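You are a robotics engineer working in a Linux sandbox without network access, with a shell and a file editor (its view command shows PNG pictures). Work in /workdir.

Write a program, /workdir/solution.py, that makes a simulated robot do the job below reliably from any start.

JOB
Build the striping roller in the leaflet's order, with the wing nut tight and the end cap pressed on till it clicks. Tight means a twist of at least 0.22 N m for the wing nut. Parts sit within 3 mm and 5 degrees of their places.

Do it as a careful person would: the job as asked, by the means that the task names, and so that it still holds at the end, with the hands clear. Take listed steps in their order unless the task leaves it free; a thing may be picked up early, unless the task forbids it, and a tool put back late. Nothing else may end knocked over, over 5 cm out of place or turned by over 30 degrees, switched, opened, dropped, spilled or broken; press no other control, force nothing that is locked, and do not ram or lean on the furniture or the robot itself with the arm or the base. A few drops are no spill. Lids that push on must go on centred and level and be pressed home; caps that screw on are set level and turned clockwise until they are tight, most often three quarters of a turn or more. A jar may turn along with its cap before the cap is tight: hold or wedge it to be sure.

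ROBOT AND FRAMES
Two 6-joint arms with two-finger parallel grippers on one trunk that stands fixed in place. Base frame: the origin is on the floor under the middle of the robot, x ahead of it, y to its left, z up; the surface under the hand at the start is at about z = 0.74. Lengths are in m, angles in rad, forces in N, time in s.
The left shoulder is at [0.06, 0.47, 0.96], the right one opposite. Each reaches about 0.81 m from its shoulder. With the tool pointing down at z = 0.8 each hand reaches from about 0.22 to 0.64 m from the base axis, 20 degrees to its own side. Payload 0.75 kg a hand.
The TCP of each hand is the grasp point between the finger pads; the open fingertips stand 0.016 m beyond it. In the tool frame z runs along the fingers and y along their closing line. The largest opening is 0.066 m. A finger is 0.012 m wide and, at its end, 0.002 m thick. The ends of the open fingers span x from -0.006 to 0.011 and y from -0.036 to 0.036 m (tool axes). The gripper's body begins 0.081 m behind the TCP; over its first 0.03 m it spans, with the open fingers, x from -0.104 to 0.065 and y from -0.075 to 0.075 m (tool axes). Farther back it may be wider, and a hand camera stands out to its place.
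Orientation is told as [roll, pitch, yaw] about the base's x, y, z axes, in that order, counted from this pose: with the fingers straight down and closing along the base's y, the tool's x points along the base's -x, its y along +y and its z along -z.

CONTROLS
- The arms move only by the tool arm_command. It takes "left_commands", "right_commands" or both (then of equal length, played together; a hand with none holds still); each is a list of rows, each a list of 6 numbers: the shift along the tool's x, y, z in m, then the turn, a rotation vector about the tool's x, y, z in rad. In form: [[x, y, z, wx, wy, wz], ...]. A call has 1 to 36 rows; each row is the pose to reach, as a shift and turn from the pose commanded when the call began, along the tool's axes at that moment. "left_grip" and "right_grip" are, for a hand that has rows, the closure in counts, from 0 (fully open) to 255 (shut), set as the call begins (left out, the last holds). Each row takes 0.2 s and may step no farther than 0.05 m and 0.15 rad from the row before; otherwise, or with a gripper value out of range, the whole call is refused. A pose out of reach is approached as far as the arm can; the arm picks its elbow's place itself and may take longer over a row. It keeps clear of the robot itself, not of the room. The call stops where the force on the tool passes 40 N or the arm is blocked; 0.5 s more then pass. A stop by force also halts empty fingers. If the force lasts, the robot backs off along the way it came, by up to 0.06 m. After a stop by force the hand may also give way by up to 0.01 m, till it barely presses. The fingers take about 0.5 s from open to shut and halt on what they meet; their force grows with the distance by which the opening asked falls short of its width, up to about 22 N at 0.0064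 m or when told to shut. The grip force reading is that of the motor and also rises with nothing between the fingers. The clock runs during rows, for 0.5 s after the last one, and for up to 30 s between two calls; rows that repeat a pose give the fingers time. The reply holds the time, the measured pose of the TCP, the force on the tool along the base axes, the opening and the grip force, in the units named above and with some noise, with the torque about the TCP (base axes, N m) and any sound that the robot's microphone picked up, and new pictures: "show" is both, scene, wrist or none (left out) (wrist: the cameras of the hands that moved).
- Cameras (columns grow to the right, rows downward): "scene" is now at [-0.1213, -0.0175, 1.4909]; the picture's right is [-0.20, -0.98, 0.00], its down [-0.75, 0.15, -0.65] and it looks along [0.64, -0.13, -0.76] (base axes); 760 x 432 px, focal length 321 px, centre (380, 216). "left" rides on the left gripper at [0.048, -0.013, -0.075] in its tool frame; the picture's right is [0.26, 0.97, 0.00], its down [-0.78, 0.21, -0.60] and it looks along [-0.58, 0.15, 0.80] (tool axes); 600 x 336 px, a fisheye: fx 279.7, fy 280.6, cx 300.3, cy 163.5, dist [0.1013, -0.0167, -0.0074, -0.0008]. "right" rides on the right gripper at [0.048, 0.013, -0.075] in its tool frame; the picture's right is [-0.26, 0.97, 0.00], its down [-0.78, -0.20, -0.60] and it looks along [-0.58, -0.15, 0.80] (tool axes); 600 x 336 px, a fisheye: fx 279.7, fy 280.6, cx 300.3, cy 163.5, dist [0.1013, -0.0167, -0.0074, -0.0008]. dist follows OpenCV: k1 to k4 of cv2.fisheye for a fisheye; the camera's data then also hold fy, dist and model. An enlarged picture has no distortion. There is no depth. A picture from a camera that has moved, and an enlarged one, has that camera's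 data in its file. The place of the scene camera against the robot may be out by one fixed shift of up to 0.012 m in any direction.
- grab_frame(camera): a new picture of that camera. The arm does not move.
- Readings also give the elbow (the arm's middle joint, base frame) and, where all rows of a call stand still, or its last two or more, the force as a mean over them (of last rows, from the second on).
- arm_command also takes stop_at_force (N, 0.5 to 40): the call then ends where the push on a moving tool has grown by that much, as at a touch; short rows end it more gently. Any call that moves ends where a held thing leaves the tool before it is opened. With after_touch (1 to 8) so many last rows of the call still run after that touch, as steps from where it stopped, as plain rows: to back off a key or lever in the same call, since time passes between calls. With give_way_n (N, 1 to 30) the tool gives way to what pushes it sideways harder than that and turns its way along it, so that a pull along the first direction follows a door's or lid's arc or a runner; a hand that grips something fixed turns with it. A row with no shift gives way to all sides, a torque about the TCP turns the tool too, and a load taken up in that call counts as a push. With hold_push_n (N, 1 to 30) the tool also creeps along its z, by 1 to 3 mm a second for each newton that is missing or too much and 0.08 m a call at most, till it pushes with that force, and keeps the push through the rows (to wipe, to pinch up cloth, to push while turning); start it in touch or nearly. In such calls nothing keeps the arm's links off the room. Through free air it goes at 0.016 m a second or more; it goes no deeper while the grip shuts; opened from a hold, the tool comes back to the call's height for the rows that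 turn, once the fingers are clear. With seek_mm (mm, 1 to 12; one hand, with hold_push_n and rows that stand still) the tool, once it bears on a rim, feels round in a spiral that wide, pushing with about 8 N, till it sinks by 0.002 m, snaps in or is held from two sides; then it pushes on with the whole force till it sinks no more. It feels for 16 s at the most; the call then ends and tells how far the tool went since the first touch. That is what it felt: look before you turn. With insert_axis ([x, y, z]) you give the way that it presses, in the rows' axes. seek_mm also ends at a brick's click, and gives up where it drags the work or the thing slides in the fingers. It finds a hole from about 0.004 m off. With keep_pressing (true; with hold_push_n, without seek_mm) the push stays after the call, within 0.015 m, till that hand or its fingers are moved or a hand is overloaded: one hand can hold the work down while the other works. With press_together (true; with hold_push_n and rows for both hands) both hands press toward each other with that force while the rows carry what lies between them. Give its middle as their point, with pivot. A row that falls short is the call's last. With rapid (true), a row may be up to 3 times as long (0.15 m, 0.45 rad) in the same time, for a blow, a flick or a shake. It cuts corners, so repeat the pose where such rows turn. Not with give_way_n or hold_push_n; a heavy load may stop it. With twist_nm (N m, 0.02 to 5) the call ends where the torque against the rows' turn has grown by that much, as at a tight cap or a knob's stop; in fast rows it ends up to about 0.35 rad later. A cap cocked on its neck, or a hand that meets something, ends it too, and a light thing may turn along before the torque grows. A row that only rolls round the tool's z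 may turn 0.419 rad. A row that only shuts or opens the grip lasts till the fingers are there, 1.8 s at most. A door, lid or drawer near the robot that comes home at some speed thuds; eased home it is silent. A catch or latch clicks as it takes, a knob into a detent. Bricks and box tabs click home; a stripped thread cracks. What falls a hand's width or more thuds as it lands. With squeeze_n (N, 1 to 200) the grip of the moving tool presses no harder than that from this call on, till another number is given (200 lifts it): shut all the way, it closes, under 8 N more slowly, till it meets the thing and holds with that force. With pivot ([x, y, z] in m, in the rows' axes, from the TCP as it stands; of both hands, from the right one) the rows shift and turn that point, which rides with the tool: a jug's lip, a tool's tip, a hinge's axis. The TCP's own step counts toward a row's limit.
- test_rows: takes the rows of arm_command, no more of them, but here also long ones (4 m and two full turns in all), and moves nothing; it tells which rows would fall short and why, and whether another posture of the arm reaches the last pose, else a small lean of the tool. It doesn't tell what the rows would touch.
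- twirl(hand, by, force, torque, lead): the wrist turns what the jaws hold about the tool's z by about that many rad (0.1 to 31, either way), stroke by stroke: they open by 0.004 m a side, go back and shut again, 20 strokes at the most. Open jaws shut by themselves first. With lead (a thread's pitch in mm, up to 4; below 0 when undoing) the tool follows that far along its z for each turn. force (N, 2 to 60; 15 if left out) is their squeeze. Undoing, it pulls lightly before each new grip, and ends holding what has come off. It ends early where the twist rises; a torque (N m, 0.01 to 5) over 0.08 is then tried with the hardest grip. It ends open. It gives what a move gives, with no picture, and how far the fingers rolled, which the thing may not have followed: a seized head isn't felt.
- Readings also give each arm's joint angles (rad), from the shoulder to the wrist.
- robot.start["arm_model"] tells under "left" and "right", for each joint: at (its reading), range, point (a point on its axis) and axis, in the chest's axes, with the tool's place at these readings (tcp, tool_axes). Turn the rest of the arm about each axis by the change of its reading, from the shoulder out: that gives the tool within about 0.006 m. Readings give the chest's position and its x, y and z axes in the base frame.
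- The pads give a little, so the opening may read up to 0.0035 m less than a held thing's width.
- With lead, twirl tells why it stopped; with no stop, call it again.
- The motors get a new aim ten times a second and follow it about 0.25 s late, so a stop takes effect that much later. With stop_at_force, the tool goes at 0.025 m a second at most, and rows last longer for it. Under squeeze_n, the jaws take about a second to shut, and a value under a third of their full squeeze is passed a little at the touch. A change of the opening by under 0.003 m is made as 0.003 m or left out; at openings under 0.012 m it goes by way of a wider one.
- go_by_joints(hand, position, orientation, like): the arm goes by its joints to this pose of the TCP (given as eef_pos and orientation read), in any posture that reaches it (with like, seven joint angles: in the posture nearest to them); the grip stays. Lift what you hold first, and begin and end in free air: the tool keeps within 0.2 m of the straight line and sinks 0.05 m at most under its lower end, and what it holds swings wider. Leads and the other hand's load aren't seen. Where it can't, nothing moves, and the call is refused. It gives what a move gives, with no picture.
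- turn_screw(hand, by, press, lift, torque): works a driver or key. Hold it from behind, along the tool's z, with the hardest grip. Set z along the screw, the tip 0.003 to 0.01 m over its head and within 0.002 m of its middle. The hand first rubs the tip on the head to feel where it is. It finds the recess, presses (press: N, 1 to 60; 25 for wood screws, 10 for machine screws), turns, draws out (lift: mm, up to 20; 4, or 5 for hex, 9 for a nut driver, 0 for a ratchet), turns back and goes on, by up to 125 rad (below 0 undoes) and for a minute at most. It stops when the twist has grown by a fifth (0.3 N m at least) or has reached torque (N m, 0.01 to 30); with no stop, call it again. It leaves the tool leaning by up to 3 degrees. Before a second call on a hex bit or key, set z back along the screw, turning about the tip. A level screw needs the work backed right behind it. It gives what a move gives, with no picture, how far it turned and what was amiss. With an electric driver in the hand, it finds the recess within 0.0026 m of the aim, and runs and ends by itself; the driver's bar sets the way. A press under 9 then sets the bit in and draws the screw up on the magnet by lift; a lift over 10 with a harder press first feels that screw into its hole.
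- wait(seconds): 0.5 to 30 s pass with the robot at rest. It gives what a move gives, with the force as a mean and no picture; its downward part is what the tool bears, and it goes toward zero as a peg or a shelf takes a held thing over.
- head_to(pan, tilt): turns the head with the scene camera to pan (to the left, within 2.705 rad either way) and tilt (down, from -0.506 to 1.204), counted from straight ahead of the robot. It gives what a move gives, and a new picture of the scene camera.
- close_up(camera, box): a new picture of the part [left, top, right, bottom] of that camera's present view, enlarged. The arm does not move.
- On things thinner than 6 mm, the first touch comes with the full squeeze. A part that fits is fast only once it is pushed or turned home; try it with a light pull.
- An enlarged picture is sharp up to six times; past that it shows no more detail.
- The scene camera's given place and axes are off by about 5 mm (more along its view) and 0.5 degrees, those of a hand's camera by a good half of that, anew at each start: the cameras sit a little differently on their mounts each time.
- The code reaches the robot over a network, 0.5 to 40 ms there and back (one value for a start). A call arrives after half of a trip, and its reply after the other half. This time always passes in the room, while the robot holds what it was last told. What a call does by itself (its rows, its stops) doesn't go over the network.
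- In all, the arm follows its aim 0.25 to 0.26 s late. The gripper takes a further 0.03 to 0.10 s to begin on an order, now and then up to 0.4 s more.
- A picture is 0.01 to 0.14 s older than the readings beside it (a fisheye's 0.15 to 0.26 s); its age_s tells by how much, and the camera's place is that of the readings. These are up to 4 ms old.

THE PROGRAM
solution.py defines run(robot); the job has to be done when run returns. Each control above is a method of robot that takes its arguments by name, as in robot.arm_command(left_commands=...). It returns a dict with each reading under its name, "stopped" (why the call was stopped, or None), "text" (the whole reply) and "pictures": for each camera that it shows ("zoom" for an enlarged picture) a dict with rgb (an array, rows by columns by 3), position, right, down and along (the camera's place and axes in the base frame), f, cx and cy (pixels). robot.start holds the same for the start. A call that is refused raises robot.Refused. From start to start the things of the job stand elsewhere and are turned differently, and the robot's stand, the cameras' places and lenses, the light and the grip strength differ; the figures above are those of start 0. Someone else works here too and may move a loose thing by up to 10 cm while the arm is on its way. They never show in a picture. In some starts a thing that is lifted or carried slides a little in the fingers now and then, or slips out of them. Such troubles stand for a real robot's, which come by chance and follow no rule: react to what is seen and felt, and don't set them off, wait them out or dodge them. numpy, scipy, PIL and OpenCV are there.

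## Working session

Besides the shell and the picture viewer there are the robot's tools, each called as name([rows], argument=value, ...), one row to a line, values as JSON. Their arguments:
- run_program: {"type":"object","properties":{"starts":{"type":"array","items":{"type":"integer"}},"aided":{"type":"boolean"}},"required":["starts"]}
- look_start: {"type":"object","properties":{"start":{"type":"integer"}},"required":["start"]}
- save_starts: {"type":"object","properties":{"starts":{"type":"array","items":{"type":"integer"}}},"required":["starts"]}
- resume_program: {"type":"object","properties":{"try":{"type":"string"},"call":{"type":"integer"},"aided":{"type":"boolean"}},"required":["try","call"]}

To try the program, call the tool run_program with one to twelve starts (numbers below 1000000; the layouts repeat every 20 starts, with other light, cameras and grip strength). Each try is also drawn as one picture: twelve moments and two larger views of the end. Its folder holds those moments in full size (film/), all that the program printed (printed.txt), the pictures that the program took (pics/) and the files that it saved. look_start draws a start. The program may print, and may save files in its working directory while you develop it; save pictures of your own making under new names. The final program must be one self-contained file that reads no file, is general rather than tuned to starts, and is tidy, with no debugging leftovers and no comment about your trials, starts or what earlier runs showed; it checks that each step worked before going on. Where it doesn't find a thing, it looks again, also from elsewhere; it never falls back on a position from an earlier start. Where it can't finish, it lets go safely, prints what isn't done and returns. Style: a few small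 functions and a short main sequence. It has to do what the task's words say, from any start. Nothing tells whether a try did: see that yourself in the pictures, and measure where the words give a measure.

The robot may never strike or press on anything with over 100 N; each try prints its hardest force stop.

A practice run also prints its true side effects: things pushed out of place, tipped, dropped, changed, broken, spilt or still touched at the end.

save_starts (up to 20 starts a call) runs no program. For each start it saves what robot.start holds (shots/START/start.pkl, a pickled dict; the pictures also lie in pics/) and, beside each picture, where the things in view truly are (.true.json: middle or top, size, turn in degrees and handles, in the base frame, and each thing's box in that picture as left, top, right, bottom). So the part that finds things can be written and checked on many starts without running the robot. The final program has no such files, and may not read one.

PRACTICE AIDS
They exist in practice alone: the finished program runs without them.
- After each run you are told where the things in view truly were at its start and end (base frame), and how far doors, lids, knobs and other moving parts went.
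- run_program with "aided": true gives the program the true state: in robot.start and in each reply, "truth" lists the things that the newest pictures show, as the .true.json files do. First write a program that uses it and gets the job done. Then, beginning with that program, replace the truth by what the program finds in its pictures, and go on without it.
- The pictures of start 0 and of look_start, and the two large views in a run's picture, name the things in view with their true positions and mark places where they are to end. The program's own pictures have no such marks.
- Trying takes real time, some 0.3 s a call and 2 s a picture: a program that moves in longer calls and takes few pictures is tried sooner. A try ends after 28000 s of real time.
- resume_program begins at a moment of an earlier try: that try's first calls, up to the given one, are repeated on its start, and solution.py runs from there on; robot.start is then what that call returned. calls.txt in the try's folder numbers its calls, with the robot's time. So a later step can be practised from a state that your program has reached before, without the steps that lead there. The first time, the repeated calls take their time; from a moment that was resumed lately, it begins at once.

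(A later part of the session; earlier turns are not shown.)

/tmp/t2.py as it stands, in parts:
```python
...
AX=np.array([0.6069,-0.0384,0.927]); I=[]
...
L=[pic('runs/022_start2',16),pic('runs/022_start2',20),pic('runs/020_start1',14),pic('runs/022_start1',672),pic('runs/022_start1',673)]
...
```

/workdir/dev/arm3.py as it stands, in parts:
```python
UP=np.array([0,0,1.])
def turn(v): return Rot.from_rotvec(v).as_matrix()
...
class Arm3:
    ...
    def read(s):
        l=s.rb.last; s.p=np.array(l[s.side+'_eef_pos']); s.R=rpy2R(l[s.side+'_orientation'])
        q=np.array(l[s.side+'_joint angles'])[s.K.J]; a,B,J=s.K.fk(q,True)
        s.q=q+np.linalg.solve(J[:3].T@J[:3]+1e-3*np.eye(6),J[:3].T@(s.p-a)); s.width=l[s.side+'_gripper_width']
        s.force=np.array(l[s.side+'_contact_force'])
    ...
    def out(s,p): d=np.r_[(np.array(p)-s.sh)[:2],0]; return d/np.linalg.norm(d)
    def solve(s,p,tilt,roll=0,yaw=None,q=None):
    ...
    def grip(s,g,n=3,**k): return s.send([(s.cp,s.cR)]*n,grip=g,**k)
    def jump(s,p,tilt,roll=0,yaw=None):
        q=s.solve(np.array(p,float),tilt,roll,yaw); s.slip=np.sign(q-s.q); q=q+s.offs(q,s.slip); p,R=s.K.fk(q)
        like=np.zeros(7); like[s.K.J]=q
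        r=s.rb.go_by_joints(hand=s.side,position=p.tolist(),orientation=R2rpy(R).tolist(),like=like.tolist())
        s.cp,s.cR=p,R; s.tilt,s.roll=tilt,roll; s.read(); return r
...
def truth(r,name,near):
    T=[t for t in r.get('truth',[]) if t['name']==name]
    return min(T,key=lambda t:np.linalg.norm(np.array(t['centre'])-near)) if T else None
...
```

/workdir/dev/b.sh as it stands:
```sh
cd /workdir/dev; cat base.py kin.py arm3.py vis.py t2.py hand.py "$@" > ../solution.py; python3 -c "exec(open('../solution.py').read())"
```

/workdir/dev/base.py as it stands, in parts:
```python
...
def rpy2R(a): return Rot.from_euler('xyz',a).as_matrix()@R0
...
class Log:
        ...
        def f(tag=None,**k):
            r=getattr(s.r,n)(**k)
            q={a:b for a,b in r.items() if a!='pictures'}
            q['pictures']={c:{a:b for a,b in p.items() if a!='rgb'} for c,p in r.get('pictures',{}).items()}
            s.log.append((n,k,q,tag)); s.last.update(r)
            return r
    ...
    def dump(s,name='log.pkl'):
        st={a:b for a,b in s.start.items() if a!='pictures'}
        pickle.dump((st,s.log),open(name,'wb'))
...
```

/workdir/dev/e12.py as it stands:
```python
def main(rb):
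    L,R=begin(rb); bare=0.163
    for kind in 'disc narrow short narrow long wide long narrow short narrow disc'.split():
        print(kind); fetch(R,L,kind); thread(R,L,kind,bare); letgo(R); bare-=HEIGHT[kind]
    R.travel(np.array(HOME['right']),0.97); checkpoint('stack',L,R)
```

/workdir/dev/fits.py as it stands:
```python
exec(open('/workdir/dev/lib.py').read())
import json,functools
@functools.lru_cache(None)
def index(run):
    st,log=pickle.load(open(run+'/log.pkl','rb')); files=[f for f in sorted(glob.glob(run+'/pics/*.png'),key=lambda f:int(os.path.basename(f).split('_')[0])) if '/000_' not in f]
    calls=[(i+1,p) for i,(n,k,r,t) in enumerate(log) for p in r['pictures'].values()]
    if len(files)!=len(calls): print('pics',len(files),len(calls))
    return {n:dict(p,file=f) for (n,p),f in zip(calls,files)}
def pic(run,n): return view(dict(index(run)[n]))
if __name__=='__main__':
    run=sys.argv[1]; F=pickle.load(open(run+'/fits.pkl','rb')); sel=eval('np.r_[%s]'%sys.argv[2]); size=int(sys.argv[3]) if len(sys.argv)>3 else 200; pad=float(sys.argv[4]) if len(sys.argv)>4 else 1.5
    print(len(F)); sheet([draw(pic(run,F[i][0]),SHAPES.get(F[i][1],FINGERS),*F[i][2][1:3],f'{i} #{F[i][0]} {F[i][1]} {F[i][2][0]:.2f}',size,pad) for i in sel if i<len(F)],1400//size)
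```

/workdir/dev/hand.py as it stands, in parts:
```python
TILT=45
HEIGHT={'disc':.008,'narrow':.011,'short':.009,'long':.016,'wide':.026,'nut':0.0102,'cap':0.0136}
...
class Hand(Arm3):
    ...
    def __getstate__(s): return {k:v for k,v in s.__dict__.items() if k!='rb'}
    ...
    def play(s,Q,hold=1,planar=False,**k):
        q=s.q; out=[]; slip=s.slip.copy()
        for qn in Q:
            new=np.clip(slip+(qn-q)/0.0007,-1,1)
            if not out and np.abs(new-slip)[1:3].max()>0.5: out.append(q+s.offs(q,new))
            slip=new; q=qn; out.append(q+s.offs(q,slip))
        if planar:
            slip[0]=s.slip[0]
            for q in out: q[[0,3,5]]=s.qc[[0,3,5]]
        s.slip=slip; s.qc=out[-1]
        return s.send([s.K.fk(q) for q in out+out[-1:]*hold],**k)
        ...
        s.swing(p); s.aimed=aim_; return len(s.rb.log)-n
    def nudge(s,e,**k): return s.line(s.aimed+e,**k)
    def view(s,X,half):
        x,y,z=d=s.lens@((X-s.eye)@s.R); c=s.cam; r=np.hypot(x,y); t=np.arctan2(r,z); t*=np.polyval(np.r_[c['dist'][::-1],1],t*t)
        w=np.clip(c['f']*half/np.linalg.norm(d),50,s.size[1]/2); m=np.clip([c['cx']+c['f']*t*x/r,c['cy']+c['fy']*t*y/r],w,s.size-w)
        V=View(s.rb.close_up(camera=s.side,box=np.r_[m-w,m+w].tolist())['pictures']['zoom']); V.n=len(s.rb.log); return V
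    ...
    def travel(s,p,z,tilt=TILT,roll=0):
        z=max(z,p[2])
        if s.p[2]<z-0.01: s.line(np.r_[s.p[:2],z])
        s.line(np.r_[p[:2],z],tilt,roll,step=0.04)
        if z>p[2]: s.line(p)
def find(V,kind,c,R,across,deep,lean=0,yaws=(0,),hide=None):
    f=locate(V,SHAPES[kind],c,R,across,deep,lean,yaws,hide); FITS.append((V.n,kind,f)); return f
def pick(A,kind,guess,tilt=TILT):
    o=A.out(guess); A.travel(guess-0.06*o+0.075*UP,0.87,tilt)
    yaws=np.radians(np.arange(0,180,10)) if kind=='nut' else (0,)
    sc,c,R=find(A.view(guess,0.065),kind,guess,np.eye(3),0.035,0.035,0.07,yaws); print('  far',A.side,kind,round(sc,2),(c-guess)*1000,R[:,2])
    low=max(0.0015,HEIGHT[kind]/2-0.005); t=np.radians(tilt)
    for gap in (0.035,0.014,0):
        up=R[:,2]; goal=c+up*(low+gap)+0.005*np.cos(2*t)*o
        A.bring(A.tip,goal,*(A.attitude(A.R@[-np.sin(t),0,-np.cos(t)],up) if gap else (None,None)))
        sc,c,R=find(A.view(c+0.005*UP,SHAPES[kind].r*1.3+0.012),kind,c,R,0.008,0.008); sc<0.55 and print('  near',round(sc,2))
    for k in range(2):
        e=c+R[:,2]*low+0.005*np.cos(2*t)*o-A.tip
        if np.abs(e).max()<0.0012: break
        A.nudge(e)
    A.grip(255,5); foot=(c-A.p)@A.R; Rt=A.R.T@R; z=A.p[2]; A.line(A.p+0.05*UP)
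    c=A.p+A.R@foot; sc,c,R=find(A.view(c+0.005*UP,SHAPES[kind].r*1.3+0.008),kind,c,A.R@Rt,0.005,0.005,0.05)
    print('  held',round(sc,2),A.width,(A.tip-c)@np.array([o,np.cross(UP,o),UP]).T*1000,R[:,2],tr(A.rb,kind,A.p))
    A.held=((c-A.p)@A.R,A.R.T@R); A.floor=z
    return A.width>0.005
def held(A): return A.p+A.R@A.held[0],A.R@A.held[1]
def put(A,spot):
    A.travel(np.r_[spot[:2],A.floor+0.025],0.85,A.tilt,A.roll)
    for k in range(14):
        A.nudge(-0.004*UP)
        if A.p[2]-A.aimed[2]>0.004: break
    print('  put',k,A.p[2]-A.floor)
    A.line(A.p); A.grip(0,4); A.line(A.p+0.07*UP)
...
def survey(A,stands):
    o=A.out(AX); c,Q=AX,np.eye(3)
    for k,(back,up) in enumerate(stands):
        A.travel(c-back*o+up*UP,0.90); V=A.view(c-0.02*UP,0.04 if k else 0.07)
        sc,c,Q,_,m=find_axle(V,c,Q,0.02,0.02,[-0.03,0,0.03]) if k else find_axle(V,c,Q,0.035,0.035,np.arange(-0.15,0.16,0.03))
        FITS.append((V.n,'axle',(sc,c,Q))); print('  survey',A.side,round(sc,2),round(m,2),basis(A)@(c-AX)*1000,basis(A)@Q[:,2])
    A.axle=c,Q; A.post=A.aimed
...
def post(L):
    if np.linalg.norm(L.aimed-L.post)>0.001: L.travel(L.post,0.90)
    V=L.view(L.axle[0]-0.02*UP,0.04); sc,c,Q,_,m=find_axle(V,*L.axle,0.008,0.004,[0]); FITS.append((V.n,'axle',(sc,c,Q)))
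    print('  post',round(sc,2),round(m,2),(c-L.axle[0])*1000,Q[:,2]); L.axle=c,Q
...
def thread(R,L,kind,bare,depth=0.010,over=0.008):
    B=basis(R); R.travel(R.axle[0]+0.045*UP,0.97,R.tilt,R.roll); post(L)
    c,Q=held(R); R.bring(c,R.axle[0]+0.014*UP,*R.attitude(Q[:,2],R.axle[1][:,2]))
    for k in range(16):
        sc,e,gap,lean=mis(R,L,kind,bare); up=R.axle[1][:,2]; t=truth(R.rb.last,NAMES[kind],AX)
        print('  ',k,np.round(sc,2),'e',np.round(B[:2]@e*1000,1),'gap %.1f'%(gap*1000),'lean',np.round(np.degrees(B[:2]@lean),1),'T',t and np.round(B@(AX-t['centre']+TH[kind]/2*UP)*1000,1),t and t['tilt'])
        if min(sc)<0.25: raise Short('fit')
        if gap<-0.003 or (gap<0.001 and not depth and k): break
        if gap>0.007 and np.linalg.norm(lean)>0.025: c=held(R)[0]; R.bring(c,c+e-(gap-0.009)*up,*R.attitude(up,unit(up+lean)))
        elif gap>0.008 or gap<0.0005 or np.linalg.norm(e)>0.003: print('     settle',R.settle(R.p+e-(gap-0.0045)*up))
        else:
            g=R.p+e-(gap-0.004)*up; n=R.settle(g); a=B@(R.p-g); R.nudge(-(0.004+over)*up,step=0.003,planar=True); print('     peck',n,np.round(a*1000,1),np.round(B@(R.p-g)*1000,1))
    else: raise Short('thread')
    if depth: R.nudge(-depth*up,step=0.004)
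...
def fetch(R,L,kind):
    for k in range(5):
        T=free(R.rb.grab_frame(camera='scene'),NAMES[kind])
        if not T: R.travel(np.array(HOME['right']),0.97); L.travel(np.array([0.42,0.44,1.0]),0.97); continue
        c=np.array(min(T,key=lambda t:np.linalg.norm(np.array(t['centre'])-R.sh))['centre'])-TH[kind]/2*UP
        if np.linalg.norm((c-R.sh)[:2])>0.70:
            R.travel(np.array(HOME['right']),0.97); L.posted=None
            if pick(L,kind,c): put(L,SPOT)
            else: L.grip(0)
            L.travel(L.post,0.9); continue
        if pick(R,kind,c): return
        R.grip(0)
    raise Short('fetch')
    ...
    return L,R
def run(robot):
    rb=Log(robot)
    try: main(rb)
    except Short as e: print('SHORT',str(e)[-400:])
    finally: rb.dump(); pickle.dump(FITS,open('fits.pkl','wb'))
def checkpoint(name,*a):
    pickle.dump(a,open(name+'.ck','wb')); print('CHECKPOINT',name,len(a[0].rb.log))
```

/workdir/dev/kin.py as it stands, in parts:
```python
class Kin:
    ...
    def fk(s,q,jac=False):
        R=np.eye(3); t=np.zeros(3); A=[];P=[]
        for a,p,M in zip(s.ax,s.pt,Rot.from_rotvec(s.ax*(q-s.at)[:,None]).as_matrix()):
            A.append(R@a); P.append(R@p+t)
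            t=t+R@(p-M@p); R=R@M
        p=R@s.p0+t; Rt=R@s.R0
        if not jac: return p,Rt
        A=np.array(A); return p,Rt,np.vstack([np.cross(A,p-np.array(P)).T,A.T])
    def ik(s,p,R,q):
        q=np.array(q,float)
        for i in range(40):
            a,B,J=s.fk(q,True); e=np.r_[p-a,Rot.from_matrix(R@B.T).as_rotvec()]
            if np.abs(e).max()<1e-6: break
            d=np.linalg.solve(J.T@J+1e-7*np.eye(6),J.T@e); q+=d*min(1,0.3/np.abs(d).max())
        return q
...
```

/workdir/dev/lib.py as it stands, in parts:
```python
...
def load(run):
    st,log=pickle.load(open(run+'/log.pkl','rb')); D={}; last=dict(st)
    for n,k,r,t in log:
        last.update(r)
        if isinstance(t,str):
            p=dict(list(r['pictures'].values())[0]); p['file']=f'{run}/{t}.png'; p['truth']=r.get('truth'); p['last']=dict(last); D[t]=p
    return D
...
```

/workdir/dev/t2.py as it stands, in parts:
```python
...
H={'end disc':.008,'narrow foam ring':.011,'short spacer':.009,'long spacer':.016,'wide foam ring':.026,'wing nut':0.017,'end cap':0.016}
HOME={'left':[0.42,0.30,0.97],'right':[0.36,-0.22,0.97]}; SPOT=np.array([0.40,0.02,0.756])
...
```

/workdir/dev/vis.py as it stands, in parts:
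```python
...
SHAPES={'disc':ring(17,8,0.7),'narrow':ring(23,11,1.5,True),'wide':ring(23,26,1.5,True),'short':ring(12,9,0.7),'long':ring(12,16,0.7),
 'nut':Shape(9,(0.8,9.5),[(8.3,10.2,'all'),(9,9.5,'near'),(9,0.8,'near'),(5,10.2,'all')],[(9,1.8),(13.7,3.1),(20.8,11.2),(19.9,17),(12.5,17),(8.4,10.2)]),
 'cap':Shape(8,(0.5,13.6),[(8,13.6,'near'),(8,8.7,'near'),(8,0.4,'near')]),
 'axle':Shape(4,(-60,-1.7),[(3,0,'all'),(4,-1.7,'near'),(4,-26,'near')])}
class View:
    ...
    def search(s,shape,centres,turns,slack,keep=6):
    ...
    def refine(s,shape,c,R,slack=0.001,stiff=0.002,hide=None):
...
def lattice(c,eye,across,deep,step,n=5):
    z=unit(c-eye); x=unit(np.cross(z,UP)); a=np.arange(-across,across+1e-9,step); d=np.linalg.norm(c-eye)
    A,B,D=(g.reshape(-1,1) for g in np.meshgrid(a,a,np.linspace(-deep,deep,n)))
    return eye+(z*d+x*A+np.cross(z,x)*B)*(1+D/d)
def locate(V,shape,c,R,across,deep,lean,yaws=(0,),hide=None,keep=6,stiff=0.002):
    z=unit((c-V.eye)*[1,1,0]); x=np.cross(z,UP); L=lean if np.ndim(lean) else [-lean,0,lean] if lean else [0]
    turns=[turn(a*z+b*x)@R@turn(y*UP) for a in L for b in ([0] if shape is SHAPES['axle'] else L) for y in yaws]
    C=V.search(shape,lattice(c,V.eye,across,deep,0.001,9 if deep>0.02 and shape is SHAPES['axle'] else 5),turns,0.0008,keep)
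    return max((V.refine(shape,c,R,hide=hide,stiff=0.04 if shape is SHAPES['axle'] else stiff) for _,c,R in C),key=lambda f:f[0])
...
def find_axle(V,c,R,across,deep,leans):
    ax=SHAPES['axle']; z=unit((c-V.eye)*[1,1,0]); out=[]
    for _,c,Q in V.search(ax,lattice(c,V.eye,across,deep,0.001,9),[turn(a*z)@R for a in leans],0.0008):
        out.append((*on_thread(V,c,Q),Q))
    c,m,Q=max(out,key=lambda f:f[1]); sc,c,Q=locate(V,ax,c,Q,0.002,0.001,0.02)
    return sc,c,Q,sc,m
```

```bash
cd /workdir; python3 - <<'E'
s=open('dev/hand.py').read()
s=s.replace("R.tilt,R.roll); post(L)\n","R.tilt,R.roll)\n")
s=s.replace("            L.travel(L.post,0.9); continue","            post(L); continue")
s=s.replace("L.travel(np.array([0.42,0.44,1.0]),0.97); continue","L.travel(np.array([0.42,0.44,1.0]),0.97); continue")
s=s.replace("        if pick(R,kind,c): return","        if np.linalg.norm(L.aimed-L.post)>0.001: post(L)\n        if pick(R,kind,c): return")
s=s.replace("if min(sc)<0.25: raise","if min(sc[:3])<0.25: raise")
s=s.replace("def run(robot):\n    rb=Log(robot)","def run(robot):\n    global print\n    import builtins; out=open('log.txt','w'); print=lambda *a:builtins.print(*a,file=out,flush=True)\n    rb=Log(robot)")
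s=s.replace("except Short as e: print('SHORT',str(e)[-400:])","except Short as e: print('SHORT',str(e)[-400:]); builtins.print('SHORT',str(e)[-200:])")
s=s.replace("if gap:","if gap:").replace("        sc,c,R=find(A.view(c+0.005*UP,SHAPES[kind].r*1.3+0.012),kind,c,R,0.008,0.008); sc<0.55 and print('  near',round(sc,2))","        f=find(A.view(c+0.005*UP,SHAPES[kind].r*1.3+0.012),kind,c,R,0.008,0.008); f[0]<0.55 and print('  near',gap,round(f[0],2))\n        if f[0]>0.55: sc,c,R=f")
open('dev/hand.py','w').write(s)
s=open('dev/vis.py').read()
s=s.replace("    c,m,Q=max(out,key=lambda f:f[1]); sc,c,Q=locate(V,ax,c,Q,0.002,0.001,0.02)\n","    b,m,P=max(out,key=lambda f:f[1])\n    sc,c,Q=locate(V,ax,b,P,0.002,0.001,0.02) if m>0.26 else max((V.refine(ax,c,Q,stiff=0.04) for _,c,Q in C),key=lambda f:f[0])\n")
s=s.replace("    for _,c,Q in V.search(ax,lattice(c,V.eye,across,deep,0.001,9),[turn(a*z)@R for a in leans],0.0008):\n        out","    C=V.search(ax,lattice(c,V.eye,across,deep,0.001,9),[turn(a*z)@R for a in leans],0.0008)\n    for _,c,Q in C:\n        out")
open('dev/vis.py','w').write(s)
E
sh dev/b.sh e12.py
```

```text
(no output)
```

run_program(starts=[1,2,3], aided=true)

```text
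start 1: the program crashed; ended at 843 s after 769 calls; force stops 0; side effects: none; picture: runs/024_start1/film.png
truly, at the start (base frame, m): end disc middle [0.541, 0.181, 0.756], turned -135.0 degrees; narrow foam ring middle [0.658, 0.191, 0.757], turned -135.0 degrees; short spacer middle [0.59, 0.23, 0.756], turned -135.0 degrees; narrow foam ring middle [0.714, 0.248, 0.757], turned -135.0 degrees; long spacer middle [0.336, -0.025, 0.76], turned -135.0 degrees; wide foam ring middle [0.318, -0.148, 0.765], turned -135.0 degrees; long spacer middle [0.29, -0.071, 0.76], turned -135.0 degrees; narrow foam ring middle [0.375, -0.092, 0.757], turned -135.0 degrees; short spacer middle [0.636, 0.276, 0.756], turned -135.0 degrees; narrow foam ring middle [0.689, 0.329, 0.757], turned -135.0 degrees; end disc middle [0.385, 0.025, 0.756], turned -135.0 degrees; wing nut middle [0.488, 0.127, 0.76], turned -135.0 degrees; end cap middle [0.431, 0.071, 0.76], turned -135.0 degrees; roller frame middle [0.541, -0.102, 0.84], turned -135.0 degrees; roller parts board middle [0.544, 0.021, 0.789], turned -135.0 degrees
truly, at the end (base frame, m): end disc middle [0.604, -0.039, 0.895], turned -177.0 degrees; narrow foam ring middle [0.604, -0.038, 0.797], turned 163.0 degrees; short spacer middle [0.604, -0.039, 0.787], turned 177.0 degrees; narrow foam ring middle [0.605, -0.039, 0.866], turned -168.0 degrees; long spacer middle [0.604, -0.039, 0.852], turned -140.0 degrees; wide foam ring middle [0.604, -0.039, 0.831], turned -162.0 degrees; long spacer middle [0.604, -0.039, 0.811], turned 177.0 degrees; narrow foam ring middle [0.604, -0.039, 0.777], turned -170.0 degrees; short spacer middle [0.604, -0.038, 0.876], turned 164.0 degrees;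 narrow foam ring middle [0.604, -0.039, 0.886], turned 166.0 degrees; end disc middle [0.605, -0.039, 0.768], turned -157.0 degrees; wing nut middle [0.488, 0.127, 0.76], turned -135.0 degrees; end cap middle [0.431, 0.071, 0.76], turned -135.0 degrees; roller parts board middle [0.545, 0.021, 0.789], turned -135.0 degrees; roller frame middle [0.541, -0.103, 0.84], turned -135.0 degrees
Traceback (most recent call last):
  File "solution.py", line 507, in run
    try: main(rb)
         ~~~~^^^^
  File "solution.py", line 516, in main
    R.travel(np.array(HOME['right']),0.97); checkpoint('stack',L,R)
                                            ~~~~~~~~~~^^^^^^^^^^^^^
  File "solution.py", line 511, in checkpoint
    pickle.dump(a,open(name+'.ck','wb')); print('CHECKPOINT',name,len(a[0].rb.log))
    ~~~~~~~~~~~^^^^^^^^^^^^^^^^^^^^^^^^^
_pickle.PicklingError: Can't pickle <class '<run_path>.Hand'>: import of module '<run_path>' failed

start 2: the program crashed; ended at 785 s after 694 calls; force stops 0; side effects: none; picture: runs/024_start2/film.png
truly, at the start (base frame, m): end disc middle [0.541, 0.18, 0.756], turned -135.0 degrees; narrow foam ring middle [0.658, 0.191, 0.757], turned -135.0 degrees; short spacer middle [0.59, 0.23, 0.756], turned -135.0 degrees; narrow foam ring middle [0.714, 0.247, 0.757], turned -135.0 degrees; long spacer middle [0.336, -0.025, 0.76], turned -135.0 degrees; wide foam ring middle [0.318, -0.148, 0.765], turned -135.0 degrees; long spacer middle [0.29, -0.071, 0.76], turned -135.0 degrees; narrow foam ring middle [0.375, -0.092, 0.757], turned -135.0 degrees; short spacer middle [0.636, 0.276, 0.756], turned -135.0 degrees; narrow foam ring middle [0.689, 0.329, 0.757], turned -135.0 degrees; end disc middle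 [0.385, 0.025, 0.756], turned -135.0 degrees; wing nut middle [0.488, 0.127, 0.76], turned -135.0 degrees; end cap middle [0.431, 0.071, 0.76], turned -135.0 degrees; roller frame middle [0.541, -0.103, 0.84], turned -135.0 degrees; roller parts board middle [0.544, 0.021, 0.789], turned -135.0 degrees
truly, at the end (base frame, m): end disc middle [0.605, -0.04, 0.895], turned -170.0 degrees; narrow foam ring middle [0.605, -0.039, 0.797], turned -167.0 degrees; short spacer middle [0.605, -0.039, 0.787], turned -177.0 degrees; narrow foam ring middle [0.604, -0.039, 0.866], turned 177.0 degrees; long spacer middle [0.605, -0.039, 0.811], turned 163.0 degrees; wide foam ring middle [0.604, -0.039, 0.831], turned -139.0 degrees; long spacer middle [0.604, -0.04, 0.852], turned -153.0 degrees; narrow foam ring middle [0.605, -0.039, 0.777], turned -123.0 degrees; short spacer middle [0.605, -0.039, 0.876], turned -178.0 degrees; narrow foam ring middle [0.604, -0.04, 0.886], turned 166.0 degrees; end disc middle [0.605, -0.039, 0.768], turned -177.0 degrees; wing nut middle [0.488, 0.127, 0.76], turned -135.0 degrees; end cap middle [0.431, 0.071, 0.76], turned -135.0 degrees; roller frame middle [0.541, -0.103, 0.84], turned -135.0 degrees; roller parts board middle [0.545, 0.021, 0.789], turned -135.0 degrees
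Traceback (most recent call last):
  File "solution.py", line 507, in run
    try: main(rb)
         ~~~~^^^^
  File "solution.py", line 516, in main
    R.travel(np.array(HOME['right']),0.97); checkpoint('stack',L,R)
                                            ~~~~~~~~~~^^^^^^^^^^^^^
  File "solution.py", line 511, in checkpoint
    pickle.dump(a,open(name+'.ck','wb')); print('CHECKPOINT',name,len(a[0].rb.log))
    ~~~~~~~~~~~^^^^^^^^^^^^^^^^^^^^^^^^^
_pickle.PicklingError: Can't pickle <class '<run_path>.Hand'>: import of module '<run_path>' failed

start 3: the program crashed; ended at 846 s after 748 calls; force stops 0; side effects: none; picture: runs/024_start3/film.png
truly, at the start (base frame, m): end disc middle [0.541, 0.181, 0.756], turned -135.0 degrees; narrow foam ring middle [0.658, 0.191, 0.757], turned -135.0 degrees; short spacer middle [0.59, 0.23, 0.756], turned -135.0 degrees; narrow foam ring middle [0.714, 0.248, 0.757], turned -135.0 degrees; long spacer middle [0.336, -0.025, 0.76], turned -135.0 degrees; wide foam ring middle [0.318, -0.148, 0.765], turned -135.0 degrees; long spacer middle [0.29, -0.071, 0.76], turned -135.0 degrees; narrow foam ring middle [0.375, -0.092, 0.757], turned -135.0 degrees; short spacer middle [0.636, 0.276, 0.756], turned -135.0 degrees; narrow foam ring middle [0.689, 0.329, 0.757], turned -135.0 degrees; end disc middle [0.385, 0.025, 0.756], turned -135.0 degrees; wing nut middle [0.488, 0.127, 0.76], turned -135.0 degrees; end cap middle [0.431, 0.071, 0.76], turned -135.0 degrees; roller frame middle [0.541, -0.102, 0.84], turned -135.0 degrees; roller parts board middle [0.544, 0.021, 0.789], turned -135.0 degrees
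truly, at the end (base frame, m): end disc middle [0.604, -0.038, 0.895], turned -168.0 degrees; narrow foam ring middle [0.605, -0.039, 0.797], turned -156.0 degrees; short spacer middle [0.605, -0.039, 0.787], turned 144.0 degrees; narrow foam ring middle [0.604, -0.039, 0.866], turned 173.0 degrees; long spacer middle [0.604, -0.039, 0.811], turned -154.0 degrees; wide foam ring middle [0.604, -0.039, 0.831], turned -140.0 degrees; long spacer middle [0.604, -0.039, 0.852], turned -154.0 degrees; narrow foam ring middle [0.604, -0.039, 0.777], turned -117.0 degrees; short spacer middle [0.605, -0.038, 0.876], turned -172.0 degrees; narrow foam ring middle [0.604, -0.038, 0.886], turned 172.0 degrees; end disc middle [0.604, -0.039, 0.768], turned -109.0 degrees; wing nut middle [0.488, 0.127, 0.76], turned -135.0 degrees; end cap middle [0.431, 0.071, 0.76], turned -135.0 degrees; roller parts board middle [0.545, 0.021, 0.789], turned -135.0 degrees; roller frame middle [0.541, -0.103, 0.84], turned -135.0 degrees
Traceback (most recent call last):
  File "solution.py", line 507, in run
    try: main(rb)
         ~~~~^^^^
  File "solution.py", line 516, in main
    R.travel(np.array(HOME['right']),0.97); checkpoint('stack',L,R)
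                                            ~~~~~~~~~~^^^^^^^^^^^^^
  File "solution.py", line 511, in checkpoint
    pickle.dump(a,open(name+'.ck','wb')); print('CHECKPOINT',name,len(a[0].rb.log))
    ~~~~~~~~~~~^^^^^^^^^^^^^^^^^^^^^^^^^
_pickle.PicklingError: Can't pickle <class '<run_path>.Hand'>: import of module '<run_path>' failed
```

```bash
cd /workdir; for s in 1 2 3; do echo == $s; grep -e CHECK -e SHORT -e heard -e near runs/024_start$s/log.txt | tr '\n' ';'; grep -c peck runs/024_start$s/log.txt; tail -6 runs/024_start$s/log.txt; done
```

```text
== 1
  near 0 0.28;12
   1 [0.64 0.9  0.58 0.62] e [ 1.2 -0.6] gap 0.1 lean [-1.1  0.5] T [ 3.6 -3.3 -0. ] 2
     settle 7
   2 [0.65 0.87 0.59 0.68] e [ 0.5 -1.4] gap 2.9 lean [-0.2  0.3] T [ 2.6 -1.3 -3. ] 1
     peck 5 [-1.7 -0.4 -4. ] [ -0.4   0.7 -15.4]
   3 [0.63 0.72 0.57 0.71] e [ 0.3 -0. ] gap -11.8 lean [-0.4  0.1] T [ 2.6 -1.3 11. ] 1
  let go [(0.895, 'end disc', [0.604, -0.039], 0, -177.0)]
== 2
   >> 84 ['heard: thud'];  near 0 0.45;12
   2 [0.77 0.93 0.54 0.74] e [ 1.1 -1.1] gap 0.2 lean [0.1 0. ] T [ 3.3 -0.5 -0. ] 0
     settle 7
   3 [0.77 0.94 0.54 0.69] e [-0.1  1.3] gap 0.9 lean [ 0.5 -0.2] T [ 2.5  0.1 -1. ] 0
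     peck 5 [-0.9  0.5 -2.8] [ -0.8   0.3 -13.4]
   4 [0.75 0.71 0.46 0.63] e [0.7 0. ] gap -9.9 lean [ 1.5 -0.1] T [ 3.4 -1.9  9. ] 1
  let go [(0.895, 'end disc', [0.605, -0.04], 0, -170.0)]
== 3
  near 0.035 0.05;  near 0.014 0.08;  near 0 0.1;  near 0 0.46;  near 0.035 0.19;   >> 334 ['heard: thud'];14
   2 [0.75 0.87 0.59 0.81] e [-0.1 -0.6] gap 0.1 lean [ 0.  -0.2] T [ 2.6 -1.3 -0. ] 0
     settle 5
   3 [0.74 0.95 0.6  0.72] e [ 0.1 -0.4] gap 1.7 lean [ 0.2 -0. ] T [ 2.6 -1.3 -2. ] 0
     peck 5 [-0.2  0.2 -0.4] [ -0.5   0.6 -10.2]
   4 [0.74 0.75 0.55 0.81] e [0.5 0. ] gap -6.2 lean [ 0.5 -0. ] T [ 2.6 -1.3  6. ] 0
  let go [(0.895, 'end disc', [0.604, -0.038], 0, -168.0)]
```

```bash
cd /workdir; cat > dev/mkres.py <<'E'
import sys,pickle,base64,json,zlib,numpy as np
exec(open('/workdir/dev/lib.py').read())
run=sys.argv[1]; st,log=pickle.load(open(run+'/log.pkl','rb')); F=pickle.load(open(run+'/fits.pkl','rb'))
st={k:v for k,v in st.items() if k not in('truth','text')}; st['pictures']={s:json.load(open(f'{run}/pics/000_{s}.json')) for s in ('left','right')}
C={}
for n,kind,f in F:
    if kind=='fingers':
        s=log[n-1][1]['camera']; last=dict(st)
        for x in log[:n]: last.update(x[2])
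        C[s]=((f[1]-last[s+'_eef_pos'])@rpy2R(last[s+'_orientation'])).tolist()
def plain(x): return x.tolist() if isinstance(x,np.ndarray) else {k:plain(v) for k,v in x.items()} if isinstance(x,dict) else x
open('/workdir/dev/res.py','w').write(f'START={plain(st)!r}\nCORNER={C!r}\n'+'''def resume(rb):
    now=dict(rb.last); H=[]
    for p in START['pictures'].values(): p['rgb']=np.zeros((336,600,3)); p['dist']=np.array(p['dist']); p['position']=np.array(p['position'])
    for s in ('left','right'):
        rb.last=dict(START); A=Hand(rb,s,START); A.corner=np.array(CORNER[s]); H.append(A)
    rb.last={**START,**now}
    for A in H: A.read(); A.tilt,A.roll=45,0
    return H
''')
print(len(log),C)
E
python3 dev/mkres.py runs/024_start2; cat > /tmp/t.py <<'E'
exec(open('/workdir/dev/lib.py').read())
st=pickle.load(open('/workdir/shots/0/start.pkl','rb'))
class RB: start=st; last=st
for side in ('right','left'):
  A=Arm3(RB,side)
  for z in (0.935,0.912):
    for tilt in (30,35,40,45,50,55,60,70,80,90):
        ok=[]
        for sg in (-1,1):
            try: q=A.solve(np.array([0.607,-0.037,z]),tilt); q0=q; y=0
            except Short: break
            try:
                while abs(y)<100: q=A.solve(np.array([0.607,-0.037,z]),tilt,0,y+sg*3,q=q); assert q[2]>0.4; y+=sg*3; q1=q
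            except (Short,AssertionError): pass
            ok.append(y)
        if ok: print(side,z,tilt,ok,np.round(q0,2))
E
python3 /tmp/t.py
```

```text
694 {'right': [0.011266518491539833, 0.004672881859611144, 0.012059398150047716], 'left': [0.006590156522563448, -0.0014974035254297015, 0.015528395015621574]}
right 0.935 35 [-12, 12] [ 0.67  1.    0.49  0.    1.05 -0.  ]
right 0.935 40 [-27, 27] [ 0.67  0.88  0.74  0.    0.82 -0.  ]
right 0.935 45 [-36, 36] [ 0.67  0.82  0.9   0.    0.63 -0.  ]
right 0.935 50 [-42, 42] [ 0.67  0.78  1.03  0.    0.47 -0.  ]
right 0.935 55 [-45, 45] [ 0.67  0.75  1.13  0.    0.31 -0.  ]
right 0.935 60 [-48, 48] [ 0.67  0.73  1.21  0.    0.15 -0.  ]
right 0.935 70 [-51, 51] [ 0.67  0.73  1.33  0.   -0.14 -0.  ]
right 0.935 80 [-51, 51] [ 0.67  0.77  1.39  0.   -0.41 -0.  ]
right 0.935 90 [-51, 51] [ 0.67  0.83  1.4   0.   -0.66 -0.  ]
right 0.912 35 [-18, 18] [ 0.67  0.99  0.58  0.    0.96 -0.  ]
right 0.912 40 [-30, 30] [ 0.67  0.9   0.8   0.    0.75 -0.  ]
right 0.912 45 [-39, 39] [ 0.67  0.84  0.94  0.    0.58 -0.  ]
right 0.912 50 [-42, 42] [ 0.67  0.8   1.06  0.    0.41 -0.  ]
right 0.912 55 [-45, 45] [ 0.67  0.78  1.15  0.    0.25 -0.  ]
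right 0.912 60 [-48, 48] [ 0.67  0.77  1.23  0.    0.1  -0.  ]
right 0.912 70 [-51, 51] [ 0.67  0.77  1.33  0.   -0.19 -0.  ]
right 0.912 80 [-51, 51] [ 0.67  0.81  1.39  0.   -0.45 -0.  ]
right 0.912 90 [-51, 51] [ 0.67  0.88  1.39  0.   -0.7  -0.  ]
left 0.935 50 [-3, 3] [ 0.75  1.09  0.43  0.    0.75 -0.  ]
left 0.935 55 [-21, 18] [ 0.75  0.99  0.67  0.    0.53 -0.  ]
left 0.935 60 [-30, 27] [ 0.75  0.94  0.81  0.    0.35 -0.  ]
left 0.935 70 [-33, 33] [ 0.75  0.91  0.98  0.    0.03 -0.  ]
left 0.935 80 [-36, 36] [ 0.75  0.93  1.07  0.   -0.25 -0.  ]
left 0.935 90 [-36, 36] [ 0.75  0.98  1.09  0.   -0.5  -0.  ]
left 0.912 50 [-12, 12] [ 0.75  1.08  0.51  0.    0.67 -0.  ]
left 0.912 55 [-21, 21] [ 0.75  1.01  0.71  0.    0.47 -0.  ]
left 0.912 60 [-27, 27] [ 0.75  0.97  0.83  0.    0.29 -0.  ]
left 0.912 70 [-33, 33] [ 0.75  0.94  0.99  0.   -0.02 -0.  ]
left 0.912 80 [-36, 36] [ 0.75  0.97  1.07  0.   -0.29 -0.  ]
left 0.912 90 [-36, 36] [ 0.75  1.03  1.08  0.   -0.53 -0.  ]
```

```bash
cd /workdir; python3 - <<'E'
s=open('dev/hand.py').read()
s=s.replace("def pick(A,kind,guess,tilt=TILT):","def pick(A,kind,guess,tilt=TILT,low=None):")
s=s.replace("low=max(0.0015,HEIGHT[kind]/2-0.005); t=","low=low or max(0.0015,HEIGHT[kind]/2-0.005); t=")
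s=s.replace("SHAPES[kind].r*1.3","SPAN[kind]*1.3").replace("FITS=[]\n","FITS=[]\nSPAN={k:v.r for k,v in SHAPES.items()}|{'nut':0.021}\n")
s=s.replace("if pick(L,kind,c): put(L,SPOT)","if pick(L,kind,c,low=0.008 if kind=='nut' else None): put(L,SPOT)")
s=s.replace("pickle.dump(a,open(name+'.ck','wb')); print","pickle.dump([x.__getstate__() for x in a],open(name+'.ck','wb')); print")
s=s.replace("    def nudge(s,e,**k)",'''    def arc(s,pivot,yaw,step=5,**k):
        """Turns the tool about the upright through pivot, to this yaw from the arm's plane."""
        up=s.axle[1][:,2]; p,R=s.K.fk(s.goal); y0=getattr(s,'yaw',0); n=int(np.ceil(abs(yaw-y0)/step)); q=s.goal; Q=[]
        for a in np.radians(yaw-y0)*np.arange(1,n+1)/n: T=turn(a*up); q=s.K.ik(pivot+T@(p-pivot),T@R,q); Q.append(q)
        s.yaw=yaw; return s.play(Q,**k)
    def nudge(s,e,**k)''')
s=s.replace("s.slip=slip; s.qc=out[-1]","s.slip=slip; s.qc=out[-1]; s.goal=Q[-1]")
open('dev/hand.py','w').write(s)
E
cat > dev/e14.py <<'E'
def obs(rb,L,tag):
    r=rb.close_up(camera='left',box=L.box); t=truth(r,'wing nut',AX); f=truth(r,'roller frame',AX)
    print(tag,len(rb.log),t and (t['centre'],t['tilt'],t['yaw']),f and (f['centre'],f['yaw']),rb.last['right_contact_force'],rb.last['right_wrist_torque'],rb.last['right_gripper_width'],[k for k in t if k not in('name','centre','tilt','yaw','size','box')] if tag=='set' else '')
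def main(rb):
    L,R=resume(rb); R.jump(HOME['right'],TILT); L.jump([0.48,0.07,0.97],TILT); survey(L,[(0.15,0.04)])
    survey(R,[(0.10,0.025),(0.02,0.025)]); R.travel(np.array(HOME['right']),0.97)
    fetch(R,L,'nut'); checkpoint('picked',L,R); thread(R,L,'nut',0.027,depth=0,over=0.005); checkpoint('set',L,R)
    L.box=[k for n,k,r,t in rb.log if n=='close_up' and k['camera']=='left'][-1]['box']; obs(rb,L,'set')
    c=held(R)[0]; c[2]=R.aimed[2]
    for y in (-10,-20,-30): R.arc(c,y); obs(rb,L,y)
    R.grip(120,4); obs(rb,L,'open'); R.grip(0,4); rb.wait(seconds=2); obs(rb,L,'wait')
E
sh dev/b.sh res.py e14.py
```

```text
(no output)
```

resume_program(try="024_start2", call=694, aided=true)

```text
start 2: the program ran to its end; ended at 835 s after 36 calls; force stops 0; side effects: striper nut is still touched; picture: runs/025_start2/film.png
truly, at the start (base frame, m): end disc middle [0.541, 0.18, 0.756], turned -135.0 degrees; narrow foam ring middle [0.658, 0.191, 0.757], turned -135.0 degrees; short spacer middle [0.59, 0.23, 0.756], turned -135.0 degrees; narrow foam ring middle [0.714, 0.247, 0.757], turned -135.0 degrees; long spacer middle [0.336, -0.025, 0.76], turned -135.0 degrees; wide foam ring middle [0.318, -0.148, 0.765], turned -135.0 degrees; long spacer middle [0.29, -0.071, 0.76], turned -135.0 degrees; narrow foam ring middle [0.375, -0.092, 0.757], turned -135.0 degrees; short spacer middle [0.636, 0.276, 0.756], turned -135.0 degrees; narrow foam ring middle [0.689, 0.329, 0.757], turned -135.0 degrees; end disc middle [0.385, 0.025, 0.756], turned -135.0 degrees; wing nut middle [0.488, 0.127, 0.76], turned -135.0 degrees; end cap middle [0.431, 0.071, 0.76], turned -135.0 degrees; roller frame middle [0.541, -0.103, 0.84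], turned -135.0 degrees; roller parts board middle [0.544, 0.021, 0.789], turned -135.0 degrees
truly, at the end (base frame, m): end disc middle [0.604, -0.04, 0.895], turned -170.0 degrees; narrow foam ring middle [0.605, -0.039, 0.797], turned -167.0 degrees; short spacer middle [0.605, -0.039, 0.787], turned -177.0 degrees; narrow foam ring middle [0.604, -0.039, 0.866], turned 177.0 degrees; long spacer middle [0.605, -0.039, 0.81], turned 163.0 degrees; wide foam ring middle [0.604, -0.039, 0.831], turned -139.0 degrees; long spacer middle [0.604, -0.039, 0.852], turned -153.0 degrees; narrow foam ring middle [0.605, -0.039, 0.777], turned -123.0 degrees; short spacer middle [0.605, -0.039, 0.876], turned -178.0 degrees; narrow foam ring middle [0.604, -0.039, 0.886], turned 166.0 degrees; end disc middle [0.605, -0.039, 0.768], turned -177.0 degrees; wing nut middle [0.387, 0.031, 0.762], turned 125.0 degrees; end cap middle [0.431, 0.071, 0.76], turned -135.0 degrees; roller parts board middle [0.545, 0.021, 0.789], turned -135.0 degrees; roller frame middle [0.541, -0.103, 0.84], turned -135.0 degrees; chandelier parts board middle [0.559, 0.007, 0.371], turned -135.0 degrees
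SHORT 601]
chest axes: [[1.0, 0.0, 0.0], [0.0, 1.0, 0.0], [0.0, 0.0, 1.0]]
head pan, tilt: [0.0, 0.799]
stopped in row 2 (left hand): the held thing left the tool; the commanded pose is now the measured one
```

```bash
cd /workdir; ls -d runs/025*; cat runs/025*/log.txt
```

```text
runs/025_start2
  survey left 0.51 0.28 [-1.8228 -0.5819 -3.6176] [0.0015 0.0066 1.    ]
  survey right 0.44 0.22 [  6.5907 -26.5407  20.192 ] [-0.0049 -0.0886  0.9961]
  survey right 0.32 0.18 [ 31.0867 -51.4445  34.9507] [-0.0066 -0.0946  0.9955]
  far left nut 0.76 [ 0.9144  2.927  -1.4475] [ 0.0174 -0.0213  0.9996]
  held 0.73 0.0398 [ 3.0528  0.3249 11.4116] [ 0.0147 -0.0198  0.9997] ([0.489, 0.129, 0.812], 0, -135.0)
   >> 36 ['stopped in row 2 (left hand): the held thing left the tool; the commanded pose is now the measured one']
SHORT int angles: [0.695, -0.223, 0.0, 2.335, 0.01, 0.239, -0.007]
right_elbow: [0.0538, -0.475, 1.2662]
left joints allow a turn about the tool's z of: [3.142, -3.316]
chest position: [0.0001, -0.0001, 0.9601]
chest axes: [[1.0, 0.0, 0.0], [0.0, 1.0, 0.0], [0.0, 0.0, 1.0]]
head pan, tilt: [0.0, 0.799]
stopped in row 2 (left hand): the held thing left the tool; the commanded pose is now the measured one
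```

```bash
cd /workdir; python3 - <<'E'
import pickle
st,log=pickle.load(open('runs/025_start2/log.pkl','rb'))
for i,(n,k,r,t) in enumerate(log):
    if i>25: print(i+1,n,len(k.get('left_commands',[])),r.get('left_eef_pos'),r.get('left_gripper_width'),r.get('left_gripper_force'),r.get('left_contact_force'))
E
python3 dev/fits.py runs/025_start2 "0:8" 230 1.8; python3 - <<'E'
import cv2,glob,numpy as np
a=cv2.imread('/workdir/v/a.png'); f=cv2.imread('/workdir/runs/025_start2/film.png'); print(f.shape); h=f.shape[0]; f=f[int(h*0.55):]; f=cv2.resize(f,(1380,int(f.shape[0]*1380/f.shape[1])))
cv2.imwrite('/workdir/v/a.png',np.vstack([a,f]))
E
```

```text
27 arm_command 4 [0.4908, 0.134, 0.8505] 0.0398 28.1 [0.6, -0.6, -5.3]
28 arm_command 8 [0.3985, 0.0199, 0.8481] 0.0398 28.0 [-1.9, 4.8, 1.9]
29 arm_command 6 [0.4011, 0.0206, 0.8048] 0.0398 28.0 [-2.5, 2.6, 2.9]
30 arm_command 4 [0.3994, 0.0195, 0.8] 0.0398 28.1 [-1.2, 2.0, 2.6]
31 arm_command 2 [0.3998, 0.021, 0.7956] 0.0398 27.9 [-2.7, 3.3, 3.3]
32 arm_command 2 [0.4, 0.0212, 0.7915] 0.0398 28.2 [-2.4, 4.0, 2.6]
33 arm_command 2 [0.399, 0.0206, 0.7874] 0.0398 27.5 [-1.9, 2.7, 2.7]
34 arm_command 2 [0.3998, 0.0215, 0.7831] 0.0398 28.0 [-3.4, 3.4, 3.3]
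35 arm_command 2 [0.3996, 0.0213, 0.7793] 0.0398 27.4 [-2.9, 4.1, 3.5]
36 arm_command 2 [0.3995, 0.0202, 0.7759] 0.0029 27.7 [0.1, 0.0, -0.8]
8
(1000, 1280, 3)
```

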